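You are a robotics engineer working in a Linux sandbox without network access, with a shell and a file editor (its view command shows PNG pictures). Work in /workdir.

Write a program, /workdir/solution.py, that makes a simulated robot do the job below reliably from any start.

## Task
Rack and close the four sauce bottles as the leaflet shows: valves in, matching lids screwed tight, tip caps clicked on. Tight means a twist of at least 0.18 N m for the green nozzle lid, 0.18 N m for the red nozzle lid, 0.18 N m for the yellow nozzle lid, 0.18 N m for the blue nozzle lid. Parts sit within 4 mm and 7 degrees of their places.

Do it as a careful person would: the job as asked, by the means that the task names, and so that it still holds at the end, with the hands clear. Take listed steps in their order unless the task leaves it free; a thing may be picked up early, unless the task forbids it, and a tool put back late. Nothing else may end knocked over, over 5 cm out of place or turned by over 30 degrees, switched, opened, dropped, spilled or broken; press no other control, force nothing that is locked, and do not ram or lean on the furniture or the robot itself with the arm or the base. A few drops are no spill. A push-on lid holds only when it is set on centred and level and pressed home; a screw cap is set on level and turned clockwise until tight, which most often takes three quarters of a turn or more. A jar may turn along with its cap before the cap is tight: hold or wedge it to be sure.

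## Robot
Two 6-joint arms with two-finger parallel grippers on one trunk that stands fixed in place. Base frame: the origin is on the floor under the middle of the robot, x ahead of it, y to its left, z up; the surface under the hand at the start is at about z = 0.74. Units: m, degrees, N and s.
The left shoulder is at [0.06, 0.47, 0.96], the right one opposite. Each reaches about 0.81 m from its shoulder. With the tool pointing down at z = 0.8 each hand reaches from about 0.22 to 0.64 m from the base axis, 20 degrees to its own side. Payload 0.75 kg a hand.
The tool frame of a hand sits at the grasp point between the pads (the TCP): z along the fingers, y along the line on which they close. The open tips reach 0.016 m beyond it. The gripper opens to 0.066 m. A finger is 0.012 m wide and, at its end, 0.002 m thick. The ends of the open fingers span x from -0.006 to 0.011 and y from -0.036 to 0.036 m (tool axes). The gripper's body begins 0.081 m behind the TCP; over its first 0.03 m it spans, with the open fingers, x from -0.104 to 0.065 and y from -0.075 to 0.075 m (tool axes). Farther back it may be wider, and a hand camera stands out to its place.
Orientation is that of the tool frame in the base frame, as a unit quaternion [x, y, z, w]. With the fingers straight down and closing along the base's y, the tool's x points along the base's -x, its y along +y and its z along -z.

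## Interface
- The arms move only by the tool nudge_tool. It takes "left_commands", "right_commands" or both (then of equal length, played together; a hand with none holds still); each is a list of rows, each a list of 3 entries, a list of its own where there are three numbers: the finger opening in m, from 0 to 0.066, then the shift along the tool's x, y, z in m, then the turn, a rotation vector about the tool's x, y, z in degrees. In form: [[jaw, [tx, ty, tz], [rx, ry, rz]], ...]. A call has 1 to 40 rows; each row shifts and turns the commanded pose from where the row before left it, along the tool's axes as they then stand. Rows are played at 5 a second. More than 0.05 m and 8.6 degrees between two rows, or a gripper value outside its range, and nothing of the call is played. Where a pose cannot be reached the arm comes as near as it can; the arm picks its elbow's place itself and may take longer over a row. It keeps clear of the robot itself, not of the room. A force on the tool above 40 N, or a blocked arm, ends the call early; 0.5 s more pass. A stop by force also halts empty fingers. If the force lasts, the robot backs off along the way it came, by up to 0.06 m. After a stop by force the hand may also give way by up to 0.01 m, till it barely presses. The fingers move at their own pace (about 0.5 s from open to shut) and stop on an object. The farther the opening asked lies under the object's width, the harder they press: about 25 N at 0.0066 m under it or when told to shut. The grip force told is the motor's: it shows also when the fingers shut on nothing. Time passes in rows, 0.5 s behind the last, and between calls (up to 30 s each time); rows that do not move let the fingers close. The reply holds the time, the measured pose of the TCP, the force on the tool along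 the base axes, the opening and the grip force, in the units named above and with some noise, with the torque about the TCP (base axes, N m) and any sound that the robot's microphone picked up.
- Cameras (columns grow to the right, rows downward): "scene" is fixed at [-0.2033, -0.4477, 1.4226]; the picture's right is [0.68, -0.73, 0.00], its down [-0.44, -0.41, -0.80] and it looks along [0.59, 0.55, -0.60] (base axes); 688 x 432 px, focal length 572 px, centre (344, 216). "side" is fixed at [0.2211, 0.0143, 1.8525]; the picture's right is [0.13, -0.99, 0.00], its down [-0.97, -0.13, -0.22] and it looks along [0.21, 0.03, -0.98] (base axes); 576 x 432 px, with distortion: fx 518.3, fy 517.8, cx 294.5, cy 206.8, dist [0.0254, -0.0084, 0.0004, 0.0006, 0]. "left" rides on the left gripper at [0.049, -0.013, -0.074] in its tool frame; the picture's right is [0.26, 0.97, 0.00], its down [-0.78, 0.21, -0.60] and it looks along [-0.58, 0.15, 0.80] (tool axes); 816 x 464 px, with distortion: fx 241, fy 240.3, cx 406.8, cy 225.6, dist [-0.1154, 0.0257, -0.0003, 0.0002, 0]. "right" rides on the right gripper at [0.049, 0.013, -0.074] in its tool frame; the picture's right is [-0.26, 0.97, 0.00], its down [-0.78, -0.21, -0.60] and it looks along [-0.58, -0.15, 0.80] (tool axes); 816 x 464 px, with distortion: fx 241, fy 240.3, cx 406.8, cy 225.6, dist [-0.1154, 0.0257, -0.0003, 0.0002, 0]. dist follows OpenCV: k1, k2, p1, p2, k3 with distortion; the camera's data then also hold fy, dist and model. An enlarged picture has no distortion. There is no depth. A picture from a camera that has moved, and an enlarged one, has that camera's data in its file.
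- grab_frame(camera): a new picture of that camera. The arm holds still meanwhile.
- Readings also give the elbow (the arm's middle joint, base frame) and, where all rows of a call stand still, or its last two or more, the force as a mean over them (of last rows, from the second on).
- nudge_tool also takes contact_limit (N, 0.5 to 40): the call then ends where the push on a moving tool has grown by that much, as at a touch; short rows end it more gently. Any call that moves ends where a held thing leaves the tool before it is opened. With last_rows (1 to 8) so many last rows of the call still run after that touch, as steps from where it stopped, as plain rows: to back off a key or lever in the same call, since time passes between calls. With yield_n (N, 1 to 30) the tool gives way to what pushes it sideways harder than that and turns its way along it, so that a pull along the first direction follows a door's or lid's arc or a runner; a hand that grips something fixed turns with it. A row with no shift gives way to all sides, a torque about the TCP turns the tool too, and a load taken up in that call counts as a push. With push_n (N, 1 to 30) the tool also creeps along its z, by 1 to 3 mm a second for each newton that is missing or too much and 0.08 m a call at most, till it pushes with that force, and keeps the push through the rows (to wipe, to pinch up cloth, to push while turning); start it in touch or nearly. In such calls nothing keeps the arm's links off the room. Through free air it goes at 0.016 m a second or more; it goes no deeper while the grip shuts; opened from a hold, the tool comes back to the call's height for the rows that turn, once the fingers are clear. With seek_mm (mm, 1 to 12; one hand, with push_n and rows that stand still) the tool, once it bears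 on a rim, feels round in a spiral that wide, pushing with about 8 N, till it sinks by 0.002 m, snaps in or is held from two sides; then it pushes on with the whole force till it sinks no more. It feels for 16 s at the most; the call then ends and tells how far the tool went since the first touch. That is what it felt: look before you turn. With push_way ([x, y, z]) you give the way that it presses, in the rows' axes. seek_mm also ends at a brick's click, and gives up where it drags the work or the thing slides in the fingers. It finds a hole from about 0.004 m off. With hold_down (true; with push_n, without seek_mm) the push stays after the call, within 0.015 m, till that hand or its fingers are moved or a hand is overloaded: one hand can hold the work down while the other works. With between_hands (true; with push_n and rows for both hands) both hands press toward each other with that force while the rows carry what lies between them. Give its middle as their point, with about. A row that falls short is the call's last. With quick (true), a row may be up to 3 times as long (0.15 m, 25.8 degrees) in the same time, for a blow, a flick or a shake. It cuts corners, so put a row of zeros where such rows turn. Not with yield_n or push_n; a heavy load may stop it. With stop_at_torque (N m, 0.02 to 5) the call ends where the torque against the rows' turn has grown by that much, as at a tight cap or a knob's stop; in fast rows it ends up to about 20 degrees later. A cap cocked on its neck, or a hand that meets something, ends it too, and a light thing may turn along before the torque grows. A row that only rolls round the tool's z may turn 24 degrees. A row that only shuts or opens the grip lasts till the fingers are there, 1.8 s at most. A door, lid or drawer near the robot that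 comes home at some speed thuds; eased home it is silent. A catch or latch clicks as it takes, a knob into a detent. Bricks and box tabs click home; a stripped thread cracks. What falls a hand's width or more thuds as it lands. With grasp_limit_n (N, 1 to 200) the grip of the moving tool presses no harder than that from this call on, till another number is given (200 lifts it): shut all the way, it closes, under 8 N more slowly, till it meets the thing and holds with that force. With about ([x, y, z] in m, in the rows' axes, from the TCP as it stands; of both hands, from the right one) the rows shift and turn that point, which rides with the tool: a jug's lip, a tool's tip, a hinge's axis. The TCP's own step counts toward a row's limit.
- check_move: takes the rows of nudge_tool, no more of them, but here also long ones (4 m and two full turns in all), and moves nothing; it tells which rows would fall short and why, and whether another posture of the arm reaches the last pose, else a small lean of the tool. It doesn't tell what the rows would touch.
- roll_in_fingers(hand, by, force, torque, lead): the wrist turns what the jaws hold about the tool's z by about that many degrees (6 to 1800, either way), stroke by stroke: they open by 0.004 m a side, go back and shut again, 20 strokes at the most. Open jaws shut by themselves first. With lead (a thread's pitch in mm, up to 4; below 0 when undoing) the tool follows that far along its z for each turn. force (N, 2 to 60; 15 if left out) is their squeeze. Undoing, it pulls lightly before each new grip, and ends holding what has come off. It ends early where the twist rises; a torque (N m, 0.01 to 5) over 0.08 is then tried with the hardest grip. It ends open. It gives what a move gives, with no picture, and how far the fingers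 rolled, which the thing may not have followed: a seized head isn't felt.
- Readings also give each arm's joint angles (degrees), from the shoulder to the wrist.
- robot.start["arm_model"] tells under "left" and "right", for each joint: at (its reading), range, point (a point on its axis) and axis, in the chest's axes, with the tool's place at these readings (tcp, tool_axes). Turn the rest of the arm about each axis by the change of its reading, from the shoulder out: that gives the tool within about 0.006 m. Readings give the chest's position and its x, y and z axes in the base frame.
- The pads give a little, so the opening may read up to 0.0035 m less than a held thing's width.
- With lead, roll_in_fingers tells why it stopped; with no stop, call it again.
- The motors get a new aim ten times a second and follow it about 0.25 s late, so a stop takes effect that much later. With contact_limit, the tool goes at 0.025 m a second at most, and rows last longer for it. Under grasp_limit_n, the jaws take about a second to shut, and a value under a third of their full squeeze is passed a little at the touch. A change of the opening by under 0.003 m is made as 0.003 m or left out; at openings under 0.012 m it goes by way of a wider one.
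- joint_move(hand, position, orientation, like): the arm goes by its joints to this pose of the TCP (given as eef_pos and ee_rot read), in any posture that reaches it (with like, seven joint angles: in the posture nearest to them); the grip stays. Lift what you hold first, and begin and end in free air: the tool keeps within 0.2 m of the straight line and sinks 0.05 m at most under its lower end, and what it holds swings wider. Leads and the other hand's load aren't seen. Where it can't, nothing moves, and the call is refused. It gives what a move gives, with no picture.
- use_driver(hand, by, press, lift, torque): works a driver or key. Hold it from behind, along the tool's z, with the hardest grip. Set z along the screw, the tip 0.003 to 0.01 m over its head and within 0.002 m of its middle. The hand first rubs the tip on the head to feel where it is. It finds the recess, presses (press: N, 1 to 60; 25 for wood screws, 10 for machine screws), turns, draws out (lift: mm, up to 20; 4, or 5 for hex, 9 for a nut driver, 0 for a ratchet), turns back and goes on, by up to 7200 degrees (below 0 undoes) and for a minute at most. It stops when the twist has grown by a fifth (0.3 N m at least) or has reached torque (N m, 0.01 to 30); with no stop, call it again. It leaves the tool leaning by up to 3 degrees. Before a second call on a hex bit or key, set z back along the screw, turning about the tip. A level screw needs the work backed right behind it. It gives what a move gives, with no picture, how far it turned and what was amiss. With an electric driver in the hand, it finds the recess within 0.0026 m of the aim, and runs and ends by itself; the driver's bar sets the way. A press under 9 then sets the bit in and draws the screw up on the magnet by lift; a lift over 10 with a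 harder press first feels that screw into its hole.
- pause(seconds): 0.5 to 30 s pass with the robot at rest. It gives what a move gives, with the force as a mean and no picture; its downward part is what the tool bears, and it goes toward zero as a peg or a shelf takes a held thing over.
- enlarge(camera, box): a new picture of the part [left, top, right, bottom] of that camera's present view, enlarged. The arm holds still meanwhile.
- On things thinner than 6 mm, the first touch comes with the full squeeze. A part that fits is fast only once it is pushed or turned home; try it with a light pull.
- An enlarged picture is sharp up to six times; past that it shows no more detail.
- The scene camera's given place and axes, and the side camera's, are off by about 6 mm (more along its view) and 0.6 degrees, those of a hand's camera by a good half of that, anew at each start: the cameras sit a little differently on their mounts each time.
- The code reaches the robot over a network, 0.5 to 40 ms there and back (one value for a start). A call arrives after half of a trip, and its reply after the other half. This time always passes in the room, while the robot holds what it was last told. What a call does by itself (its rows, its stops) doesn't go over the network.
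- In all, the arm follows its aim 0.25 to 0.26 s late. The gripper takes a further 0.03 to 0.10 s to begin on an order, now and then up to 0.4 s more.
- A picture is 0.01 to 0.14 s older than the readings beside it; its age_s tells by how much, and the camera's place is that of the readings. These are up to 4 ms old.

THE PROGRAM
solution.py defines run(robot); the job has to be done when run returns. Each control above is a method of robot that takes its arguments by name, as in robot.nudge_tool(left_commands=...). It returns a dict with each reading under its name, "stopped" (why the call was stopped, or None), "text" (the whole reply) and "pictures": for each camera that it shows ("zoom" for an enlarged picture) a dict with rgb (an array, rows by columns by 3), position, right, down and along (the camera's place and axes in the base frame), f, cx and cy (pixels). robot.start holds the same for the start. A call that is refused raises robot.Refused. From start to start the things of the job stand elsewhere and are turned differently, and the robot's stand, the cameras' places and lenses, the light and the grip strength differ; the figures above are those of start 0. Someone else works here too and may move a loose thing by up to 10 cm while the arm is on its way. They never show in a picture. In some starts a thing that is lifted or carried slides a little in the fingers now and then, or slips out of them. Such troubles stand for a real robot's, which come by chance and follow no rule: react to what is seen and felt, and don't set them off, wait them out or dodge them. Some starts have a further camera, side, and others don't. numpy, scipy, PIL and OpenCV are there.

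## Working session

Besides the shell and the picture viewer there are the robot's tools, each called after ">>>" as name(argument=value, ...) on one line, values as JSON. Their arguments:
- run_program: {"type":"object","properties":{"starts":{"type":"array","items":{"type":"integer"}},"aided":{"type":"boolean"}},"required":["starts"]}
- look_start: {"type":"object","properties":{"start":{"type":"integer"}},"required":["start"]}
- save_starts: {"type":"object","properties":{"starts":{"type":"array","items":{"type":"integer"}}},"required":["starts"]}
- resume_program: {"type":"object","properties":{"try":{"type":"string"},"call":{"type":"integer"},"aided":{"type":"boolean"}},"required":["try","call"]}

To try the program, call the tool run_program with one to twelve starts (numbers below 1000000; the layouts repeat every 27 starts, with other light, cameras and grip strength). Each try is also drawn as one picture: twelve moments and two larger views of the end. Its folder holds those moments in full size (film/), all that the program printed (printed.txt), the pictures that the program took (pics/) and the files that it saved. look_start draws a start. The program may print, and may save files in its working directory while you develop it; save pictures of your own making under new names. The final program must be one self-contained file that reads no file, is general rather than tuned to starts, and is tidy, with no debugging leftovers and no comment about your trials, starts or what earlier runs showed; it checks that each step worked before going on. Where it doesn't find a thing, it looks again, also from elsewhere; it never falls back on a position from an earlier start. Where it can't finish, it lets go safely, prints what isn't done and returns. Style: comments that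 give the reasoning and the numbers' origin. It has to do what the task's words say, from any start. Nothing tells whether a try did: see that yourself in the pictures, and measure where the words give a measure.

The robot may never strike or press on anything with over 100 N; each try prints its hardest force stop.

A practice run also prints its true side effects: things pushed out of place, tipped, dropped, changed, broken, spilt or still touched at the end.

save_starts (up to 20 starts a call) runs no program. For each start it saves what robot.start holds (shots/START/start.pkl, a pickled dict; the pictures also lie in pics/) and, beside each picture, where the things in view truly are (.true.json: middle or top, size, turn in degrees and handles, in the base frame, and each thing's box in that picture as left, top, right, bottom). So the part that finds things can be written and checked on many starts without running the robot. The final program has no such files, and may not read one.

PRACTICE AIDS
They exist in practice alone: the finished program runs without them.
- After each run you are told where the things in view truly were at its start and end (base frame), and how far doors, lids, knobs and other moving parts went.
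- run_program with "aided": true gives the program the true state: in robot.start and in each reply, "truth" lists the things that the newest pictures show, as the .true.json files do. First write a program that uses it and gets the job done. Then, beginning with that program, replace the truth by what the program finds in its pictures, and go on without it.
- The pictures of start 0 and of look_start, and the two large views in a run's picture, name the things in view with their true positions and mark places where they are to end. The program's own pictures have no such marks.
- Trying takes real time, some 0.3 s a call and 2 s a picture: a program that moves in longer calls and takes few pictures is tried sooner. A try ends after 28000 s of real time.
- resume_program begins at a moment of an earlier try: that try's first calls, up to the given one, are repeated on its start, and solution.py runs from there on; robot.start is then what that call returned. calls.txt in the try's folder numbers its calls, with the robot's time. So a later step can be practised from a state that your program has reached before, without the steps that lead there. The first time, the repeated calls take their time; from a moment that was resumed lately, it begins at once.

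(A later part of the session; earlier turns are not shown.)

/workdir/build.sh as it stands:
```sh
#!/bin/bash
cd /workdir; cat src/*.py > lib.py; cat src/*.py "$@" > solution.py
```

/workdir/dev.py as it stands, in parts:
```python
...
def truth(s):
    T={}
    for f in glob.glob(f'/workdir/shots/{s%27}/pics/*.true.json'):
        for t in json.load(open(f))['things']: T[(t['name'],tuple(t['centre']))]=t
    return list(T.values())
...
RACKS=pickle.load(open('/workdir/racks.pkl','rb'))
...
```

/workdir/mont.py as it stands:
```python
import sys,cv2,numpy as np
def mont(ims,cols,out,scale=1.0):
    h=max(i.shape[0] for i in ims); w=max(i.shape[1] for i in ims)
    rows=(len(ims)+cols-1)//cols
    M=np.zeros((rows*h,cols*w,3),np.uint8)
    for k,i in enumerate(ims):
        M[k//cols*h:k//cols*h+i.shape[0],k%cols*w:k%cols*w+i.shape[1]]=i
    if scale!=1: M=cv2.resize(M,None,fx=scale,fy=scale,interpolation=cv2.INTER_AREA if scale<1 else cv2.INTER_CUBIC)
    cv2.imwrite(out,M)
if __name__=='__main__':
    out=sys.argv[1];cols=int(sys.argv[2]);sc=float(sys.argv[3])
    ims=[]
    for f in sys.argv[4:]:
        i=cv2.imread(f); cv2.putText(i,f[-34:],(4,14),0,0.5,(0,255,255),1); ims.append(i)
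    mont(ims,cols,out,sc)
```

```bash
cd /workdir; cat src/d_arm.py; cat exp/devwrap.py; cat dev.py
```

```text
# ----------------------------------------------------------------------- arms

HANDS = ("left", "right")
OPEN = 0.066
# Degrees by which each joint's aim must lead it before it slides, backward and forward, and
# what each N m of the arm's weight adds to that; measured by stepping the joints to and fro.
SLACK = np.radians([[-0.17, -0.32, 0, -0.2, -0.05, -0.18], [0.17, 0.1, 0.25, 0.25, 0.3, 0.18]])
SLACK_PER_NM = np.radians([[0, -0.22, -0.28, 0, -0.5, 0], [0, -0.055, -0.1, 0, -0.4, 0]])
# N m per radian by which a joint's motor answers a lead of its aim.
STIFFNESS = np.array([43, 265, 227, 10.4, 37, 10.4])
# A joint nearer than this to its goal is left alone: about 0.3 mm at the fingers.
CLOSE_ENOUGH = np.radians([0.04, 0.04, 0.05, 0.1, 0.08, 0.15])


class Trouble(Exception):
    """A step did not work; the text says what was seen."""


class Chain:
    """One arm's kinematics, from the joint axes that the robot tells at the start."""

    def __init__(self, model, chest):
        self.real = [k for k, axis in enumerate(model["axis"]) if any(axis)]
        self.home = np.radians(model["at"])[self.real]
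        self.limits = np.radians(model["range"])[self.real]
        self.axes = unit(np.array(model["axis"], float)[self.real])
        self.points = np.array(model["point"])[self.real] + chest
        self.tool = pose(np.add(model["tcp"], chest), Rotation.from_matrix(np.array(model["tool_axes"]).T).as_matrix())
        self.shoulder = self.points[1]

    def links(self, joints):
        """The tool's pose and each joint's point and axis at these joint angles."""
        moved, points, axes = np.eye(4), [], []
        for point, axis, angle in zip(self.points, self.axes, joints - self.home):
            points.append(moved[:3, :3] @ point + moved[:3, 3])
            axes.append(moved[:3, :3] @ axis)
            axes_turn = turn(axis * angle)
            moved = moved @ pose(point - axes_turn @ point, axes_turn)
        return moved @ self.tool, np.array(points), np.array(axes)

    def jacobian(self, joints):
        tool, points, axes = self.links(joints)
        return tool, np.hstack([np.cross(axes, tool[:3, 3] - points), axes]).T

    def solve(self, goal, joints):
        """Joint angles near the given ones that reach the goal, and the distance left."""
        joints = np.array(joints, float)
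        for _ in range(40):
            tool, slopes = self.jacobian(joints)
            miss = np.r_[goal[:3, 3] - tool[:3, 3], turn_vector(goal[:3, :3] @ tool[:3, :3].T)]
            if np.abs(miss).max() < 1e-5:
                break
            step = np.linalg.solve(slopes.T @ slopes + 1e-5 * np.eye(6), slopes.T @ miss)
            joints = np.clip(joints + step * min(1, 0.4 / np.abs(step).max()), *self.limits.T)
        return joints, np.abs(miss).max()

    def weight(self, joints):
        """Torque of the arm's own weight on each joint, for three masses of about 0.8 kg."""
        tool, points, axes = self.links(joints)
        masses = np.array([(points[1] + points[2]) / 2, (points[2] + points[4]) / 2, (points[4] + tool[:3, 3]) / 2])
        levers = np.cross(masses[None] - points[:, None], -8 * UP)
        return np.einsum("jmk,jk,jm->j", levers, axes, np.arange(6)[:, None] < [2, 3, 6])


def between(a, b, share):
    return pose(a[:3, 3] + share * (b[:3, 3] - a[:3, 3]),
                turn(share * turn_vector(b[:3, :3] @ a[:3, :3].T)) @ a[:3, :3])


def apart(a, b):
    """Metres and degrees between two poses."""
    return np.linalg.norm(b[:3, 3] - a[:3, 3]), np.degrees(np.linalg.norm(turn_vector(b[:3, :3] @ a[:3, :3].T)))


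def eased(rows):
    """Shares of a move that would take so many rows at full speed, starting and ending gently."""
    count = int(np.ceil(rows + 1.5))
    speeds = np.minimum(np.minimum(np.arange(count) + 1, np.arange(count)[::-1] + 0.5) / 2.2, 1)
    while speeds.sum() / speeds.max() < rows:
        speeds = np.insert(speeds, speeds.argmax(), speeds.max())
    return np.cumsum(speeds) / speeds.sum()


def spaced(corners, step=0.035, degrees=7.0):
    """One pose for each row along straight legs through the corners."""
    poses = []
    for a, b in zip(corners, corners[1:]):
        length, angle = apart(a, b)
        poses += [between(a, b, share) for share in eased(max(length / step, angle / degrees))]
    return poses


class Arm:
    """An arm as it truly stands. Its readings are corrected by a fitted error model, and its
    aim leads each joint by the slack that friction leaves."""

    def __init__(self, robot, hand):
        self.robot, self.hand = robot, hand
        self.side = 1 if hand == "left" else -1
        self.chain = Chain(robot.start["arm_model"][hand], np.array(robot.start["chest position"]))
        # Joint offsets, sag of each joint per N m, and shift and turn of the arm's foot.
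        self.error = np.zeros(18)
        self.bias = np.zeros(6)
        self.jaw, self.load, self.heard = OPEN, 0.0, ""
        self.read(robot.start)
        self.aim = self.joints.copy()
        self.picture = View(robot.start["pictures"][hand])
        self.told_mounts = [inv(self.chain.links(self.joints)[0]) @ self.picture.told]
        self.mount = self.told_mounts[0]

    def read(self, reply):
        told = pose(reply[self.hand + "_eef_pos"], Rotation.from_quat(reply[self.hand + "_ee_rot"]).as_matrix())
        # The pose is told more finely than the joint angles are.
        self.angles = list(reply[self.hand + "_joint angles"])
        self.joints = self.chain.solve(told, np.radians(self.angles)[self.chain.real])[0]
        self.width = reply[self.hand + "_width"]
        self.squeeze = reply[self.hand + "_gripper_force"]
        self.force = np.array(reply.get(self.hand + "_mean force", reply[self.hand + "_contact_force"]))
        self.moment = np.array(reply[self.hand + "_moment"])

    def foot(self, error):
        return pose(self.chain.shoulder) @ twist(error[12:]) @ pose(-self.chain.shoulder)

    def tool_at(self, joints, error=None, weight=None):
        error = self.error if error is None else error
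        weight = self.chain.weight(joints) if weight is None else weight
        return self.foot(error) @ self.chain.links(joints + error[:6] + error[6:12] * weight)[0]

    @property
    def tool(self):
        return self.tool_at(self.joints)

    def joints_for(self, goal, near):
        """The readings at which the tool truly stands at the goal."""
        offsets = self.error[:6] + self.error[6:12] * self.chain.weight(near)
        true, miss = self.chain.solve(inv(self.foot(self.error)) @ goal, near + offsets)
        if miss > 3 * MM:
            raise Trouble(f"the {self.hand} arm cannot reach {goal[:3, 3].round(3)}")
        return true - self.error[:6] - self.error[6:12] * self.chain.weight(true - offsets)

    def aims(self, poses, push=(0, 0, 0), torque=(0, 0, 0)):
        """Joint aims that lead the tool through the poses while it bears its load and
        exerts a force and a torque."""
        self.origin = last = self.joints
        aims = []
        for goal in poses:
            joints = self.joints_for(goal, last)
            slack = SLACK + SLACK_PER_NM * self.chain.weight(joints) + self.bias
            way = np.sign(joints - last) * (np.abs(joints - last) > CLOSE_ENOUGH)
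            # A joint that is to stand still is aimed at the middle of its slack.
            last = np.where(way, joints, last)
            wrench = np.r_[np.add(push, self.load * UP), torque]
            aims.append(last + slack.mean(0) + way * (slack[1] - slack[0]) / 2
                        + self.chain.jacobian(joints)[1].T @ wrench / STIFFNESS)
            self.way, self.goal = way, last
        return aims

    def learn(self):
        """After a move through free air, lead the joints that fell short by a little more."""
        moved = (np.abs(self.goal - self.origin) > np.radians(0.15)) & (self.way != 0)
        self.bias = 0.95 * self.bias + 0.4 * moved * np.clip(self.goal - self.joints, -0.01, 0.01)

    def rows(self, aims):
        """Rows of nudge_tool for these joint aims, split where one would be too long."""
        rows = []
        for aim in aims:
            a, b = self.chain.links(self.aim)[0], self.chain.links(aim)[0]
            length, angle = apart(a, b)
            count = int(max(length / 0.0495, angle / 8.5)) + 1
            for k in range(count):
                step = untwist(inv(between(a, b, k / count)) @ between(a, b, (k + 1) / count))
                rows.append([float(self.jaw), step[:3].tolist(), np.degrees(step[3:]).tolist()])
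            self.aim = aim
        return rows

    def anchor(self):
        """Tell the arm its aim outright: at the start and after a stop it is not known."""
        slack = SLACK + SLACK_PER_NM * self.chain.weight(self.joints)
        self.aim = self.joints + slack.mean(0) + self.chain.jacobian(self.joints)[1][2] * self.load / STIFFNESS
        goal = self.chain.links(self.aim)[0]
        self.read(self.robot.joint_move(hand=self.hand, position=goal[:3, 3].tolist(), like=self.angles,
                                        orientation=Rotation.from_matrix(goal[:3, :3]).as_quat().tolist()))

    def move(self, *corners, step=0.04, degrees=7.5):
        """Go through free air along straight legs."""
        play({self: self.aims(spaced([self.tool, *corners], step, degrees))})
        self.learn()

    def settle(self, goal, point=(0, 0, 0), across=0.7 * MM, upright=1.2 * MM):
        """Go to a near goal and correct until the point (tool axes) stands there."""
        for _ in range(5):
            miss = carry(self.tool, point) - carry(goal, point)
            if np.hypot(*miss[:2]) < across and abs(miss[2]) < upright and apart(self.tool, goal)[1] < 1:
                break
            self.move(goal, step=0.015)

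    def grip(self, jaw, **options):
        self.jaw = jaw
        play({self: []}, **options)

    def view(self, box=None):
        """A picture of the hand's camera, or of a box in it, placed by the arm's true pose."""
        if box is None:
            picture = self.robot.grab_frame(camera=self.hand)["pictures"][self.hand]
        else:
            picture = self.robot.enlarge(camera=self.hand, box=box)["pictures"]["zoom"]
        view = View(picture, gains=self.picture.gains)
        # The camera's told place is fresher and finer than the last move's readings.
        self.told_mounts.append(inv(self.chain.links(self.joints)[0]) @ view.told)
        first = self.told_mounts[0]
        usual = first @ twist(np.median([untwist(inv(first) @ m) for m in self.told_mounts], axis=0))
        self.joints = view.joints = self.chain.solve(view.told @ inv(usual), self.joints)[0]
        view.arm, view.width = self, self.width
        self.place_view(view)
        return view

    def place_view(self, view):
        tool = self.tool_at(view.joints)
        view.eye = tool @ self.mount
        view.blockers = [(block, tool @ pose((0, side * view.width / 2, 0))) for side, block in FINGERS]

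    def zoom(self, points):
        """An enlarged picture that holds these points with some room around them."""
        self.picture.eye = self.tool @ self.mount
        uv = np.clip(self.picture.project(points), 0, self.picture.size)
        size = self.picture.size
        # Past six times an enlarged picture shows no more detail.
        half = size / 2 * min(1, max(1 / 6, ((np.ptp(uv, axis=0) + 16) / size).max()))
        middle = np.clip((uv.min(0) + uv.max(0)) / 2, half, size - half)
        return self.view([int(v) for v in np.r_[middle - half, middle + half]])


def play(aims, still=1, **options):
    """Play joint aims on one arm or on both together. Each moving row shakes the arm a
    little, so still rows follow."""
    rows = {arm: arm.rows(path) for arm, path in aims.items()}
    count = max(len(r) for r in rows.values()) + still
    for arm, own in rows.items():
        own += [[float(arm.jaw), [0, 0, 0], [0, 0, 0]]] * (count - len(own))
    robot = next(iter(aims)).robot
    for first in range(0, count, 40):
        reply = robot.nudge_tool(**{arm.hand + "_commands": own[first:first + 40] for arm, own in rows.items()},
                                 **options)
        for arm in aims:
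            arm.read(reply)
            arm.heard += reply["text"]
        if reply["stopped"]:
            for arm in aims:
                arm.anchor()
            raise Trouble(f"a move was stopped: {reply['stopped']}")


# ======================= DEV ONLY =======================
import pickle as _pk, time as _tm, os as _os, traceback as _tb
class Logged:
    def __init__(s, robot, n0=0):
        s._r=robot; s.start=robot.start; s.Refused=robot.Refused; s.n=n0; s.t0=_tm.time(); s.truth=robot.start.get('truth')
        s.f=open('calls.pkl','wb'); s._dump('start',{},robot.start)
    def _dump(s,name,k,r):
        q=r if isinstance(r,str) else {**{a:b for a,b in r.items() if a!='pictures'},'pictures':{c:{a:b for a,b in v.items() if a!='rgb'} for c,v in r.get('pictures',{}).items()}}
        _pk.dump((s.n,name,k,q,_tm.time()-s.t0),s.f); s.f.flush()
    def __getattr__(s,name):
        if name.startswith('_'): raise AttributeError(name)
        def call(**k):
            s.n+=1
            try: r=getattr(s._r,name)(**k)
            except s._r.Refused as e: s._dump(name,k,str(e)); raise
            s._dump(name,k,r)
            if r.get('truth'): s.truth=r['truth']
            return r
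        return call
_LOG=[None]
def log(*a):
    if _LOG[0] is None: _LOG[0]=open('dev.txt','w')
    print(*[np.round(x,4).tolist() if isinstance(x,(np.ndarray,float)) else x for x in a],file=_LOG[0],flush=True)
import json,glob,pickle,cv2,numpy as np
from mont import mont
np.set_printoptions(suppress=True,precision=4,linewidth=170)
def loadpic(f):
    c=json.load(open(f.replace('.png','.json')))
    c={k:(np.array(v,float) if isinstance(v,list) else v) for k,v in c.items()}
    c['rgb']=cv2.imread(f)[:,:,::-1].copy(); return c
def truth(s):
    T={}
    for f in glob.glob(f'/workdir/shots/{s%27}/pics/*.true.json'):
        for t in json.load(open(f))['things']: T[(t['name'],tuple(t['centre']))]=t
    return list(T.values())
def ortho(c,z,x0,x1,y0,y1,res):
    import sys; sys.path.insert(0,'/workdir/exp'); from base import project
    X,Y=np.meshgrid(np.arange(x1,x0,-res),np.arange(y1,y0,-res),indexing='ij')
    uv=project(c,np.stack([X.ravel(),Y.ravel(),np.full(X.size,z)],1)).astype(np.float32).reshape(*X.shape,2)
    return cv2.remap(c['rgb'][:,:,::-1].copy(),uv[...,0],uv[...,1],cv2.INTER_LINEAR)
from lib import *
def draw(view,frame,bodies,blockers=(),img=None,col=(0,255,255),gain=1.3):
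    if img is None: img=cv2.convertScaleAbs(view.rgb[:,:,::-1],alpha=gain)
    P,T=visible_edges(view,frame,bodies,blockers,5)
    if len(P):
      for u,v in view.project(carry(frame,P)): cv2.circle(img,(int(u*16),int(v*16)),10,col,-1,cv2.LINE_AA,4)
    return img
SHAPES={'bottle':BOTTLE,'valve':VALVE,'lid':LID,'cap':CAP}
def true_bodies(s):
    return [(SHAPES[t['name'].split()[-1]],level(*t['centre'][:2])) for t in truth(s) if 'plate' not in t['name']]
RACKS=pickle.load(open('/workdir/racks.pkl','rb'))
def rack_bodies(F): return [(BASE,F)]+[(POST,F@pose((0,y,BASE.height))) for y in POSTS]
def true_scene(s,rack=None):
    x,y,a=RACKS[s%27]; F=level(x,y,yaw=np.radians(a)) if rack is None else rack
    pl=[t for t in truth(s) if 'plate' in t['name']][0]
    B=true_bodies(s)+rack_bodies(F)+[(PLATE,level(*pl['centre'][:2],yaw=np.radians(pl['yaw']+90)))]
    M=[(c,carry(F,[-0.05,y,0.008]),0.066*0.018*0.8) for c,y in zip(COLOURS,SLOTS)]
    for t in truth(s):
        n=t['name'].split(); c=t['centre']
        if n[-1]=='valve': M.append(('orange',np.array([*c[:2],0.75]),0.0012))
        if n[-1]=='lid': M.append((n[0],np.array([*c[:2],0.757]),0.0023))
        if n[-1]=='cap': M.append((n[0],np.array([*c[:2],0.75]),0.0003))
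    return B,M
GRID=np.array([(x,y,0.74) for x in np.arange(0.3,0.65,0.015) for y in np.arange(-0.3,0.4,0.015)])
def wide_pose(v,B,M,blockers=()):
    v.balance(GRID)
    v.eye,n=align_to_marks(v,M)
    piv=pose(v.eye[:3,3]); BB=[(s,inv(piv)@a) for s,a in B]
    fit=refine(v,piv,BB,[.01,.01,.01,.04,.04,.04],blockers,reach=8); fit=refine(v,fit.frame,BB,[.01,.01,.01,.04,.04,.04],blockers,reach=3)
    v.eye=piv@inv(fit.frame)@v.eye
    return n,fit
```

View /workdir/start0/pics/000_scene.png

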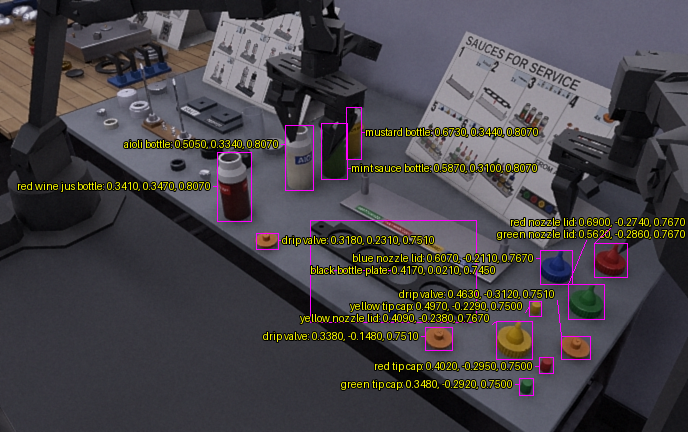

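View /workdir/start0/pics/000_left.png

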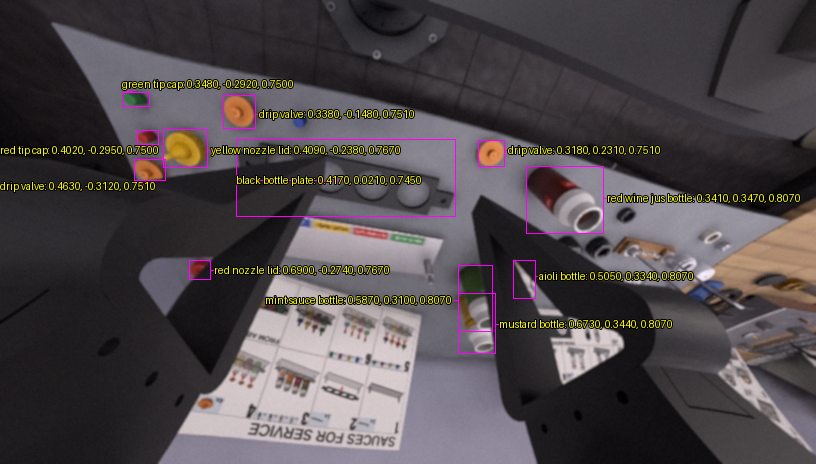

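```bash
cd /workdir; cat t4.py t9.py t10.py; cat exp/e8.py; ls runs runs/003* ; ls v; cat exp/e3.py exp/e4.py
```

```text
from dev import *
from scipy.optimize import least_squares
W=pickle.load(open('wide.pkl','rb'))
for s in(0,8,16):
  st=pickle.load(open(f'shots/{s}/start.pkl','rb'))
  for h in HANDS:
    ch=Chain(st['arm_model'][h],np.array([0,0,0.96]))
    D=[w for w in W if w['s']==s and w['h']==h and w['share']>0.35]
    tools=[pose(w['state'][h+'_eef_pos'],Rotation.from_quat(w['state'][h+'_ee_rot']).as_matrix()) for w in D]
    Q=[np.radians(w['state'][h+'_joint angles'])[ch.real] for w in D]
    mounts=np.array([untwist(inv(inv(tools[0])@D[0]['told'])@inv(t)@w['told']) for t,w in zip(tools,D)])
    fk=np.array([untwist(inv(t)@ch.links(q)[0]) for t,q in zip(tools,Q)])
    M=inv(tools[0])@D[0]['told']
    def grav(q):
        t,P,A=ch.links(q); ms=[((P[1]+P[2])/2,0.8,2),((P[2]+P[4])/2,0.8,3),(P[4]+0.45*(t[:3,3]-P[4]),0.9,6)]
        return np.array([sum(np.cross(c-P[j],[0,0,-9.81*m])@A[j] for c,m,n in ms if j<n) for j in range(6)])
    G=[grav(q) for q in Q]
    def res(x,mode):
        o=[]
        for w,q,g,t in zip(D,Q,G,tools):
            dq=x[:6]+x[12:18]*g*(mode>0)
            e=twist(x[18:24]*(mode>1))@ch.links(q+dq)[0]@inv(ch.links(q)[0])@w['told']@twist(x[6:12])
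            o.append(untwist(inv(e)@w['eye'])*[1000,1000,1000,286,286,286])
        return np.r_[np.ravel(o),x[:6]*5,x[6:9]*100,x[9:12]*50,x[12:18]*5,x[18:]*30]
    print(s,h,len(D),'fk err',abs(fk).max(0).round(4),'mount var',abs(mounts).max(0).round(4))
    for mode in(0,1,2):
        r=least_squares(res,np.zeros(24),args=(mode,),loss='soft_l1'); e=r.fun[:6*len(D)].reshape(-1,6)/[1,1,1,5,5,5]
        print('  ',mode,'rms',(1.48*np.median(abs(e),0)).round(2),'dq',np.degrees(r.x[:6]).round(2),'mount',(r.x[6:9]*1000).round(1),np.degrees(r.x[9:12]).round(2),'C',np.degrees(r.x[12:18]).round(2) if mode else '',(r.x[18:]*[1000,1000,1000,57,57,57]).round(1) if mode>1 else '')
from dev import *
from scipy.optimize import least_squares
from scipy.sparse import lil_matrix
D=pickle.load(open('/tmp/D.pkl','rb')); _,W,_=pickle.load(open('/tmp/F.pkl','rb')); M,P,_=pickle.load(open('/tmp/F2.pkl','rb'))
z2=-0.010
# params: xf,xn,xf2,yi (shared inner face), then outer line for far (xo,xo2,yo) and near
def lines(P,h,side,jaw):
    sg=(1 if h=='right' else -1)*(1 if side else -1)
    xf,t,xf2,yi=P[:4]; xo,xo2,yo=P[4:7]; xn=xo; zt=0.016
    f=lambda x,y,z:np.array([x,sg*(jaw/2+y),z])
    return [(f(xf,0,zt),f(xn,0,zt)),(f(xf,0,zt),f(xf2,yi,z2)),(f(xo,t,zt),f(xo2,yo,z2))]
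P0=np.array([-1.1,2,-11.3,3,8.5,13.7,14,0,0,0])*MM
class Wire:
    def __init__(s,L): s.L=L
    def edges(s,eye,step): return join([line_edges(a,b,step) for a,b in s.L])
    def hides(s,*a): return np.zeros(len(a[1]),bool)
D=[d for d in D if d[0]!=(0,'right')]; V=[d for d in D if d[2]>0.06]+W
keys=sorted({d[0] for d in V}); mount={}
for key,v,jaw in V:
    if key in mount: continue
    h=key[1]; v.eye=M[h]; B=[(Wire(lines(P0,h,0,jaw)+lines(P0,h,1,jaw)),np.eye(4))]
    f=search(v,np.eye(4),B,(),0.008,0.014); fit=refine(v,f,B,[.004,.004,.004,.003,.003,.003],reach=6); fit=refine(v,fit.frame,B,[.004,.004,.004,.003,.003,.003],reach=3,prior=f)
    mount[key]=untwist(inv(M[h])@inv(fit.frame)@M[h])
V+= [d for d in D if 0.01<d[2]<0.06]
P=P0.copy()
for it,reach in enumerate((8,4,2,2)):
    O=[]
    for key,v,jaw in V:
        h=key[1]; v.eye=M[h]@twist(mount[key])
        for sd in (0,1):
            for k,(a,b) in enumerate(lines(P,h,sd,jaw)):
                if jaw<0.06 and sd==1 and (k==1 or jaw<0.03): continue
                if jaw<0.03 and k==2: continue
                pts,tan=line_edges(a+0.12*(b-a),b-0.12*(b-a),np.linalg.norm(b-a)/(5 if k==0 else 9))
                uv,al,ac=edge_normals(v,np.eye(4),pts,tan); wh,st=edge_candidates(v,uv,al,ac,max(2,int(reach*v.focal[0]/560)))
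                j=st.argmax(1); i=np.arange(len(j)); ok=st[i,j]>0.3
                O.append((key,v,jaw,sd,k,(uv+wh[i,j][:,None]*ac)[ok]))
    idx={k:10+6*i for i,k in enumerate(keys)}
    def res(x):
        o=[]
        for key,v,jaw,sd,k,uv in O:
            v.eye=M[key[1]]@twist(x[idx[key]:idx[key]+6]); a,b=carry(inv(v.eye),np.array(lines(x[:10],key[1],sd,jaw)[k]))
            o.append((RAY[id(uv)]@unit(np.cross(a,b)))*v.focal[0]*2 if len(uv) else [])
        return np.r_[np.concatenate(o),(x[10:].reshape(-1,6)/[.002,.002,.005,.002,.002,.002]).ravel(),(x[:10]-P0)*100]
    RAY={id(o[5]):o[1].rays(o[5]) if len(o[5]) else None for o in O}
    x0=np.r_[P,np.ravel([mount[k] for k in keys])]; n=len(res(x0)); S=lil_matrix((n,len(x0))); r=0
    for o in O: S[r:r+len(o[5]),:10]=1; S[r:r+len(o[5]),idx[o[0]]:idx[o[0]]+6]=1; r+=len(o[5])
    for i in range(len(x0)-10): S[r+i,10+i]=1
    for i in range(10): S[n-10+i,i]=1
    R=least_squares(res,x0,jac_sparsity=S,loss='soft_l1',x_scale=1e-3,max_nfev=25); P=R.x[:10]; mount={k:R.x[idx[k]:idx[k]+6] for k in keys}
    m=np.array(list(mount.values()))
    print(it,(P*1000).round(2),'rms px',(np.median(abs(R.fun[:r]))*1.48/2).round(2),'mean',(m.mean(0)*1000).round(1),'sd',(m.std(0)*1000).round(1))
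r=0;E={}
for o in O: E.setdefault((o[3],o[4],round(o[2],2)),[]).extend(R.fun[r:r+len(o[5])]/2*(1 if o[0][1]=='left' else -1)); r+=len(o[5])
print({k:(round(np.median(v),2),round(np.median(np.abs(v)),2)) for k,v in E.items()})
for k in keys:
    if k[0] in(0,8,16): print(k,(mount[k][:3]*1000).round(1),np.degrees(mount[k][3:]).round(2))
print(np.abs(m).max(0))
pickle.dump((M,P,mount),open('fingers.pkl','wb'))
from dev import *
for run in ('006_start0','006_start8','006_start16','004_start0'):
  L=pickle.load(open(f'runs/{run}/log.pkl','rb')); s=int(run.split('start')[1]); st=pickle.load(open(f'shots/{s}/start.pkl','rb'))
  for h in HANDS:
    ch=Chain(st['arm_model'][h],np.array([0,0,0.96])); E=[];T=[];Q=[]
    for e in L:
        if e['name']!='nudge_tool' or h+'_commands' not in e['args']: continue
        S=e['state']; q0=np.radians(S[h+'_joint angles'])[ch.real]
        q,_=ch.solve(pose(S[h+'_eef_pos'],Rotation.from_quat(S[h+'_ee_rot']).as_matrix()),q0)
        c,m=ch.solve(pose(*e['cmd'][h]),q)
        if abs(c-q).max()>0.04: continue
        J=ch.jacobian(q)[1]; E.append(c-q); T.append(-J.T@np.r_[S[h+'_contact_force'],S[h+'_moment']]); Q.append(q)
    if len(E)<8: continue
    E=np.array(E);T=np.array(T)
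    o=[]
    for j in range(6):
        A=np.c_[E[:,j],np.ones(len(E))]; k=np.linalg.lstsq(A,T[:,j],rcond=None)[0]; o.append((k[0],k[1],np.std(T[:,j]-A@k),T[:,j].min(),T[:,j].max()))
    print(run,h,len(E)); print(np.array(o).T.round(2))
class Trouble(Exception): pass
S0=np.radians([[-0.17,-0.32,0,-0.14,0.0,-0.12],[0.17,0.13,0,0.14,0.33,0.12]]); S1=np.radians([[0,-0.22,-0.28,0,-0.4,0],[0,-0.053,-0.10,0,-0.4,0]])
def run(robot):
    robot=Logged(robot); A={h:Arm(robot,h) for h in HANDS}; D=[]; Z=[OPEN,[0,0,0],[0,0,0]]
    def play(aims,still):
        R={h:A[h].rows(aims[h]) for h in HANDS}; n=max(map(len,R.values()))+still
        r=robot.nudge_tool(**{h+'_commands':R[h]+[Z]*(n-len(R[h])) for h in HANDS})
        for a in A.values(): a.read(r)
    for h,a in A.items():
        g=pose([0.33,0.3*a.side,1.05],tool_axes(-20*a.side,20))
        r=robot.joint_move(hand=h,position=g[:3,3].tolist(),orientation=Rotation.from_matrix(g[:3,:3]).as_quat().tolist(),like=list(robot.start[h+'_joint angles'])); a.read(r)
        a.aim=a.chain.solve(g,a.joints)[0]; a.bias=np.zeros(6)
    rng=np.random.default_rng(int(robot.start['left_eef_pos'][0]*1e4))
    for i in range(24):
        G={}; still=(0,2,4)[i%3]; rows=(1,3)[(i//3)%2]; wrist=(i//6)%2
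        for h,a in A.items():
            while True:
                p=np.array([rng.uniform(0.42,0.58),a.side*rng.uniform(0.1,0.25),rng.uniform(0.93,0.95)]); d=p-a.chain.shoulder
                g=pose(p,tool_axes(np.degrees(np.arctan2(d[1],d[0]))+rng.uniform(-25,25),rng.uniform(25,45)))
                if 0.45<np.linalg.norm(p+0.03*UP-0.2*g[:3,2]-a.chain.shoulder)<0.595: break
            G[h]=g
        for k,dz in enumerate((30,16,12,8,4,0,-4)):
            aims={}; pre={}
            for h,a in A.items():
                g=pose([0,0,dz*MM])@G[h]
                a.base=S0+S1*a.chain.weight(a.joints_for(g,a.joints)); a.slack=a.base+a.bias
                if wrist and k>1:
                    # keep the waist still when it would have to move only a little
                    q=a.joints_for(g,a.joints); dq=q-a.joints; J=a.chain.jacobian(a.joints)[1]
                    W=np.array([1/0.3e-3,1/0.3e-3,1/0.8e-3,100,100,100]); free=np.ones(6,bool); free[:3]=abs(dq[:3])>np.radians([0.25,0.12,0.12])
                    n=np.zeros(6); n[free]=np.linalg.lstsq(W[:,None]*J[:,free],W*(J@dq),rcond=None)[0]
                    g=a.tool_at(a.joints+n)
                pre[h]=a.joints
                aims[h]=a.aims(spaced([a.tool,g]) if k==0 else [between(a.tool,g,(j+1)/rows) for j in range(rows)])
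                if wrist and k>1:
                    for aim in aims[h]: aim[~free]=(a.joints+a.slack.mean(0))[~free]
            play(aims,still)
            for h,a in A.items():
                want=a.goal-pre[h]; moved=abs(want)>CLOSE_ENOUGH; miss=a.goal-a.joints
                D.append(dict(h=h,i=i,k=k,still=still,rows=rows,wrist=wrist,want=want,miss=miss,bias=a.bias.copy(),lead=a.aim-a.joints,G=a.chain.weight(a.joints),e=(a.tool-pose([0,0,dz*MM])@G[h])[:3,3],rot=apart(a.tool,G[h])[1]))
                if k: a.bias=a.bias+0.4*moved*miss*(abs(want)>np.radians(0.15))
    _pk.dump(D,open('D.pkl','wb')); print(_tm.time()-robot.t0)
runs:
003_start0
004_start0
005_start0
006_start0
006_start16
006_start8
007_start0
007_start16
007_start8
008_start0
008_start8
009_start8
010_start8
011_start1
011_start16
011_start8

runs/003_start0:
calls.txt
film
film.png
pics
printed.txt
solution.py
a.png
b.png
f.png
m.png
m2.png
p.png
def run(robot):
    x=X(robot); t0=time.time()
    pl=[t for t in robot.start['truth'] if 'plate' in t['name']][0]['centre']
    x.go('left',[0.25,0.55,1.12],tool_R(0,0)); x.go('right',[0.25,-0.55,1.12],tool_R(0,0))
    x.call('grab_frame',camera='scene'); x.call('grab_frame',camera='side')
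    zoom(x,'side',[pl[0]+0.07,pl[1],0.75],0.17)
    if abs(pl[0]-0.417)<0.002:
        h='right'; cp=robot.start['pictures']['side']['position']; p=np.array([0.50,0.0,0.92]); d=p-cp; d/=np.linalg.norm(d)
        z=np.array([0.5,0.8,0]); z-=d*(d@z); z/=np.linalg.norm(z); R=np.column_stack([d,np.cross(z,d),z])
        x.go(h,p+[0,0,0.08],R); x.go(h,p,R); zoom(x,'side',p-0.09*z,0.13); zoom(x,'side',p-0.03*z,0.055)
        x.go(h,p,R@Rot.from_euler('z',90,degrees=True).as_matrix()); zoom(x,'side',p-0.09*z,0.13); zoom(x,'side',p-0.03*z,0.055)
        x.go(h,p+[0,0,0.08],R)
        x.go(h,[0.3,-0.4,0.95],tool_R(20,40))
        q=np.array([0.30,-0.385,0.785]); x.go(h,q+[0,0,0.05],tool_R(60,45)); x.go(h,q)
        for P,rad in (([0.348,-0.292,0.75],0.025),([0.409,-0.238,0.767],0.04),([0.338,-0.148,0.751],0.03),([0.566,-0.127,0.78],0.06)): zoom(x,h,P,rad)
        x.go(h,q+[0,0,0.15]); x.go('right',[0.25,-0.55,1.12],tool_R(0,0))
    rng=np.random.default_rng(1)
    for h,sg in (('right',-1),('left',1)):
        for i in range(18):
            while True:
                p=np.array([rng.uniform(pl[0]-0.05,pl[0]+0.17),pl[1]+sg*rng.uniform(-0.08,0.25),rng.uniform(0.93 if sg>0 else 0.88,1.0)])
                R=tool_R(az_of(h,p)+rng.uniform(-45,45),rng.uniform(5,45))
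                if np.linalg.norm(p-0.2*R[:,2]-SH[h])<0.595: break
            x.go(h,p,R,step=0.04); x.call('grab_frame',camera=h)
        x.go(h,[0.25,0.55*sg,1.12],tool_R(0,0))
    x.save(); print(t0,time.time())
def run(robot):
    x=X(robot)
    for h,sg in (('left',1),('right',-1)):
        x.go(h,[0.33,0.25*sg,1.0],tool_R(0,0))
    for h,sg in (('left',1),('right',-1)):
        # point camera at the plain table / wall
        x.go(h,[0.36,0.10*sg+0.0,0.95],tool_R(-20*sg,10))
        for jaw in (0.066,0.04,0.016,0.0):
            x.go(h,x.cmd[h][0],jaw=jaw); x.call('pause',seconds=0.5)
            x.call('grab_frame',camera=h)
            x.call('enlarge',camera=h,box=[248,130,568,312])
        x.go(h,[0.33,0.25*sg,1.0],tool_R(0,0),jaw=0.066)
    h='right'
    s=x.last
    r=x.call('joint_move',hand=h,position=list(s[h+'_eef_pos']),orientation=list(s[h+'_ee_rot']),like=list(s[h+'_joint angles']))
    print(s[h+'_eef_pos'],s['clock']); print(r['text'])
    r=x.call('pause',seconds=1); print(r['text'])
    x.save()
```

```bash
cd /workdir; ./build.sh; python3 t4.py 2>&1 | grep -v '^   [01] '; python3 - <<'E'
from dev import *
P=[];
for s in range(27):
    st=pickle.load(open(f'shots/{s}/start.pkl','rb'))
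    P.append(np.r_[st['left_eef_pos'],st['right_eef_pos'],st['left_ee_rot'],st['right_ee_rot'],st['chest position']])
P=np.array(P); print(P.min(0),P.max(0),sep='\n')
print(st.keys()); print(st['arm_model']['left'])
for k in ('bottle','valve','lid','cap','plate'):
    A=np.array([t['centre'] for s in range(27) for t in truth(s) if t['name'].split()[-1]==k]); R=np.array([np.r_[t['centre'][:2]]-RACKS[s][:2] for s in range(27) for t in truth(s) if t['name'].split()[-1]==k])
    print(k,A.min(0),A.max(0),'rel',R.min(0),R.max(0))
E
ls runs/006_start8/pics | head; head -20 runs/011_start8/calls.txt | cut -c1-200
```

```text
0 left 20 fk err [0.0005 0.0005 0.0005 0.0022 0.0014 0.0022] mount var [0.0006 0.0008 0.0007 0.0025 0.0023 0.0029]
   2 rms [0.62 0.7  0.54 0.14 0.08 0.08] dq [-0.59  0.61  0.17  1.27  2.55 -0.76] mount [ 1.4 -0.1 -0.6] [-0.29  0.17  0.08] C [-0.    0.03 -0.11 -0.15 -0.5  -0.02] [12.6 -0.8  0.6 -0.3 -0.4 -0.3]
0 right 27 fk err [0.0005 0.0006 0.0006 0.0026 0.0025 0.0022] mount var [0.0005 0.0009 0.0007 0.0052 0.0048 0.0042]
   2 rms [0.79 1.79 1.27 0.45 0.18 0.23] dq [-0.48  2.91 -0.82  1.55 -3.95 -2.96] mount [ 4.5  3.2 -6.1] [-0.21  0.01 -0.1 ] C [ 0.   -0.27  0.33  0.68 -1.45  0.01] [-5.9  5.1  7.8  0.5 -0.4 -0.2]
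8 left 18 fk err [0.0004 0.0007 0.0006 0.0021 0.0022 0.0024] mount var [0.0007 0.0005 0.0011 0.0022 0.0021 0.0013]
   2 rms [0.94 0.42 0.33 0.07 0.06 0.08] dq [-0.09 -0.98 -0.03  0.84  0.07 -4.28] mount [-1.1 -0.3  6.8] [-0.06  0.01  0.08] C [ 0.   -0.    0.05  0.06  0.39  0.06] [-11.3   4.2   0.4   0.2   0.9   0.3]
8 right 18 fk err [0.0007 0.0007 0.0007 0.0027 0.0024 0.0028] mount var [0.0012 0.0006 0.0006 0.0016 0.0031 0.0014]
   2 rms [0.36 0.67 0.48 0.14 0.06 0.12] dq [ 0.92 -0.4   0.64 -3.34  0.57 -0.44] mount [ 0.5 -3.9  4.8] [ 0.01 -0.02 -0.05] C [ 0.    0.02 -0.    0.34  0.47  0.06] [ 0.7  1.5  3.6 -0.2  0.2  0.1]
16 left 18 fk err [0.0008 0.0005 0.0006 0.0021 0.002  0.0019] mount var [0.0004 0.0011 0.0007 0.0029 0.0023 0.0013]
   2 rms [0.48 0.31 0.28 0.1  0.08 0.07] dq [-1.29  0.42  1.03  4.2  -0.13  2.39] mount [ 2.3 -2.4 11.1] [ 0.17  0.07 -0.01] C [ 0.    0.   -0.34  0.34  1.41 -0.  ] [ 1.3 -2.7  4.7 -0.4 -0.1 -0. ]
16 right 18 fk err [0.0005 0.0007 0.0005 0.0019 0.0026 0.0025] mount var [0.0006 0.001  0.0005 0.003  0.0019 0.0016]
   2 rms [0.39 0.74 0.28 0.11 0.07 0.06] dq [ 0.71  0.84 -0.22 -2.25  0.47  1.7 ] mount [ -4.   -0.8 -10.1] [-0.33  0.29  0.31] C [ 0.   -0.03 -0.12  0.79  0.95 -0.03] [-4.9  0.5  5.5 -0.1  0.3 -0.1]
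[ 0.2673 -0.0127  0.9505  0.26   -0.442   0.9719  0.001   1.      0.004  -0.007  -0.003   1.     -0.007  -0.007  -0.0002 -0.0003  0.9598]
[ 0.4381  0.2631  1.076   0.473  -0.0912  1.0791  0.003   1.      0.008  -0.003   0.      1.      0.     -0.003   0.0003  0.0003  0.9602]
dict_keys(['stopped', 'text', 'clock', 'left_eef_pos', 'left_ee_rot', 'left_contact_force', 'left_moment', 'left_width', 'left_gripper_force', 'left_joint angles', 'left_elbow', 'right_eef_pos', 'right_ee_rot', 'right_contact_force', 'right_moment', 'right_width', 'right_gripper_force', 'right_joint angles', 'right_elbow', 'chest position', 'chest axes', 'pictures', 'arm_model'])
{'at': [54.91, 30.53, 0.0, 55.46, 0.15, 94.99, 54.62], 'range': [[-175.0, 175.0], [-104.0, 70.0], [0.0, 0.0], [2.0, 178.0], [-175.0, 175.0], [-105.0, 126.0], [-175.0, 175.0]], 'point': [[0.06, 0.47, -0.048], [0.06, 0.47, 0.0], [0.06, 0.47, 0.0], [0.1771, 0.3033, 0.2281], [0.2918, 0.1401, 0.2421], [0.3491, 0.0584, 0.2491], [0.3479, 0.0597, 0.1444]], 'axis': [[0.0, 0.0, -1.0], [0.8183, 0.5748, 0.0], [0.0, 0.0, 0.0], [0.8183, 0.5748, 0.0], [-0.5734, 0.8163, -0.07], [0.8184, 0.5747, -0.0026], [0.0119, -0.0124, 0.9999]], 'slides': [False, False, False, False, False, False, False], 'tcp': [0.3468, 0.0609, 0.0494], 'tool_axes': [[-0.9999, 0.0045, 0.0112], [0.0046, 0.9999, 0.0123], [-0.0111, 0.0124, -0.9999]]}
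bottle [0.224 0.047 0.807] [0.742 0.518 0.807] rel [-0.267   0.0116] [0.211  0.4234]
valve [ 0.207 -0.459  0.751] [0.77  0.473 0.751] rel [-0.276  -0.3916] [0.253  0.4004]
lid [ 0.231 -0.426  0.767] [ 0.777 -0.124  0.767] rel [-0.24   -0.3564] [ 0.24   -0.1172]
cap [ 0.2   -0.476  0.75 ] [0.714 0.397 0.75 ] rel [-0.276  -0.3724] [0.122  0.3024]
plate [ 0.323 -0.116  0.745] [0.492 0.105 0.745] rel [-0.146  -0.0736] [-0.107   0.0736]
000_left.json
000_left.png
000_right.json
000_right.png
000_scene.json
000_scene.png
000_side.json
000_side.png
004_scene.json
004_scene.png
1 1.7 s joint_move
2 2.9 s joint_move
3 5.4 s nudge_tool
4 6.2 s nudge_tool
5 6.9 s nudge_tool
6 7.6 s nudge_tool
7 8.3 s nudge_tool
8 9.0 s nudge_tool
9 9.8 s nudge_tool
10 11.9 s nudge_tool
11 13.0 s nudge_tool
12 14.1 s nudge_tool
13 15.2 s nudge_tool
14 16.4 s nudge_tool
15 17.5 s nudge_tool
16 18.6 s nudge_tool
17 21.1 s nudge_tool
18 22.6 s nudge_tool
19 24.2 s nudge_tool
20 25.7 s nudge_tool
```

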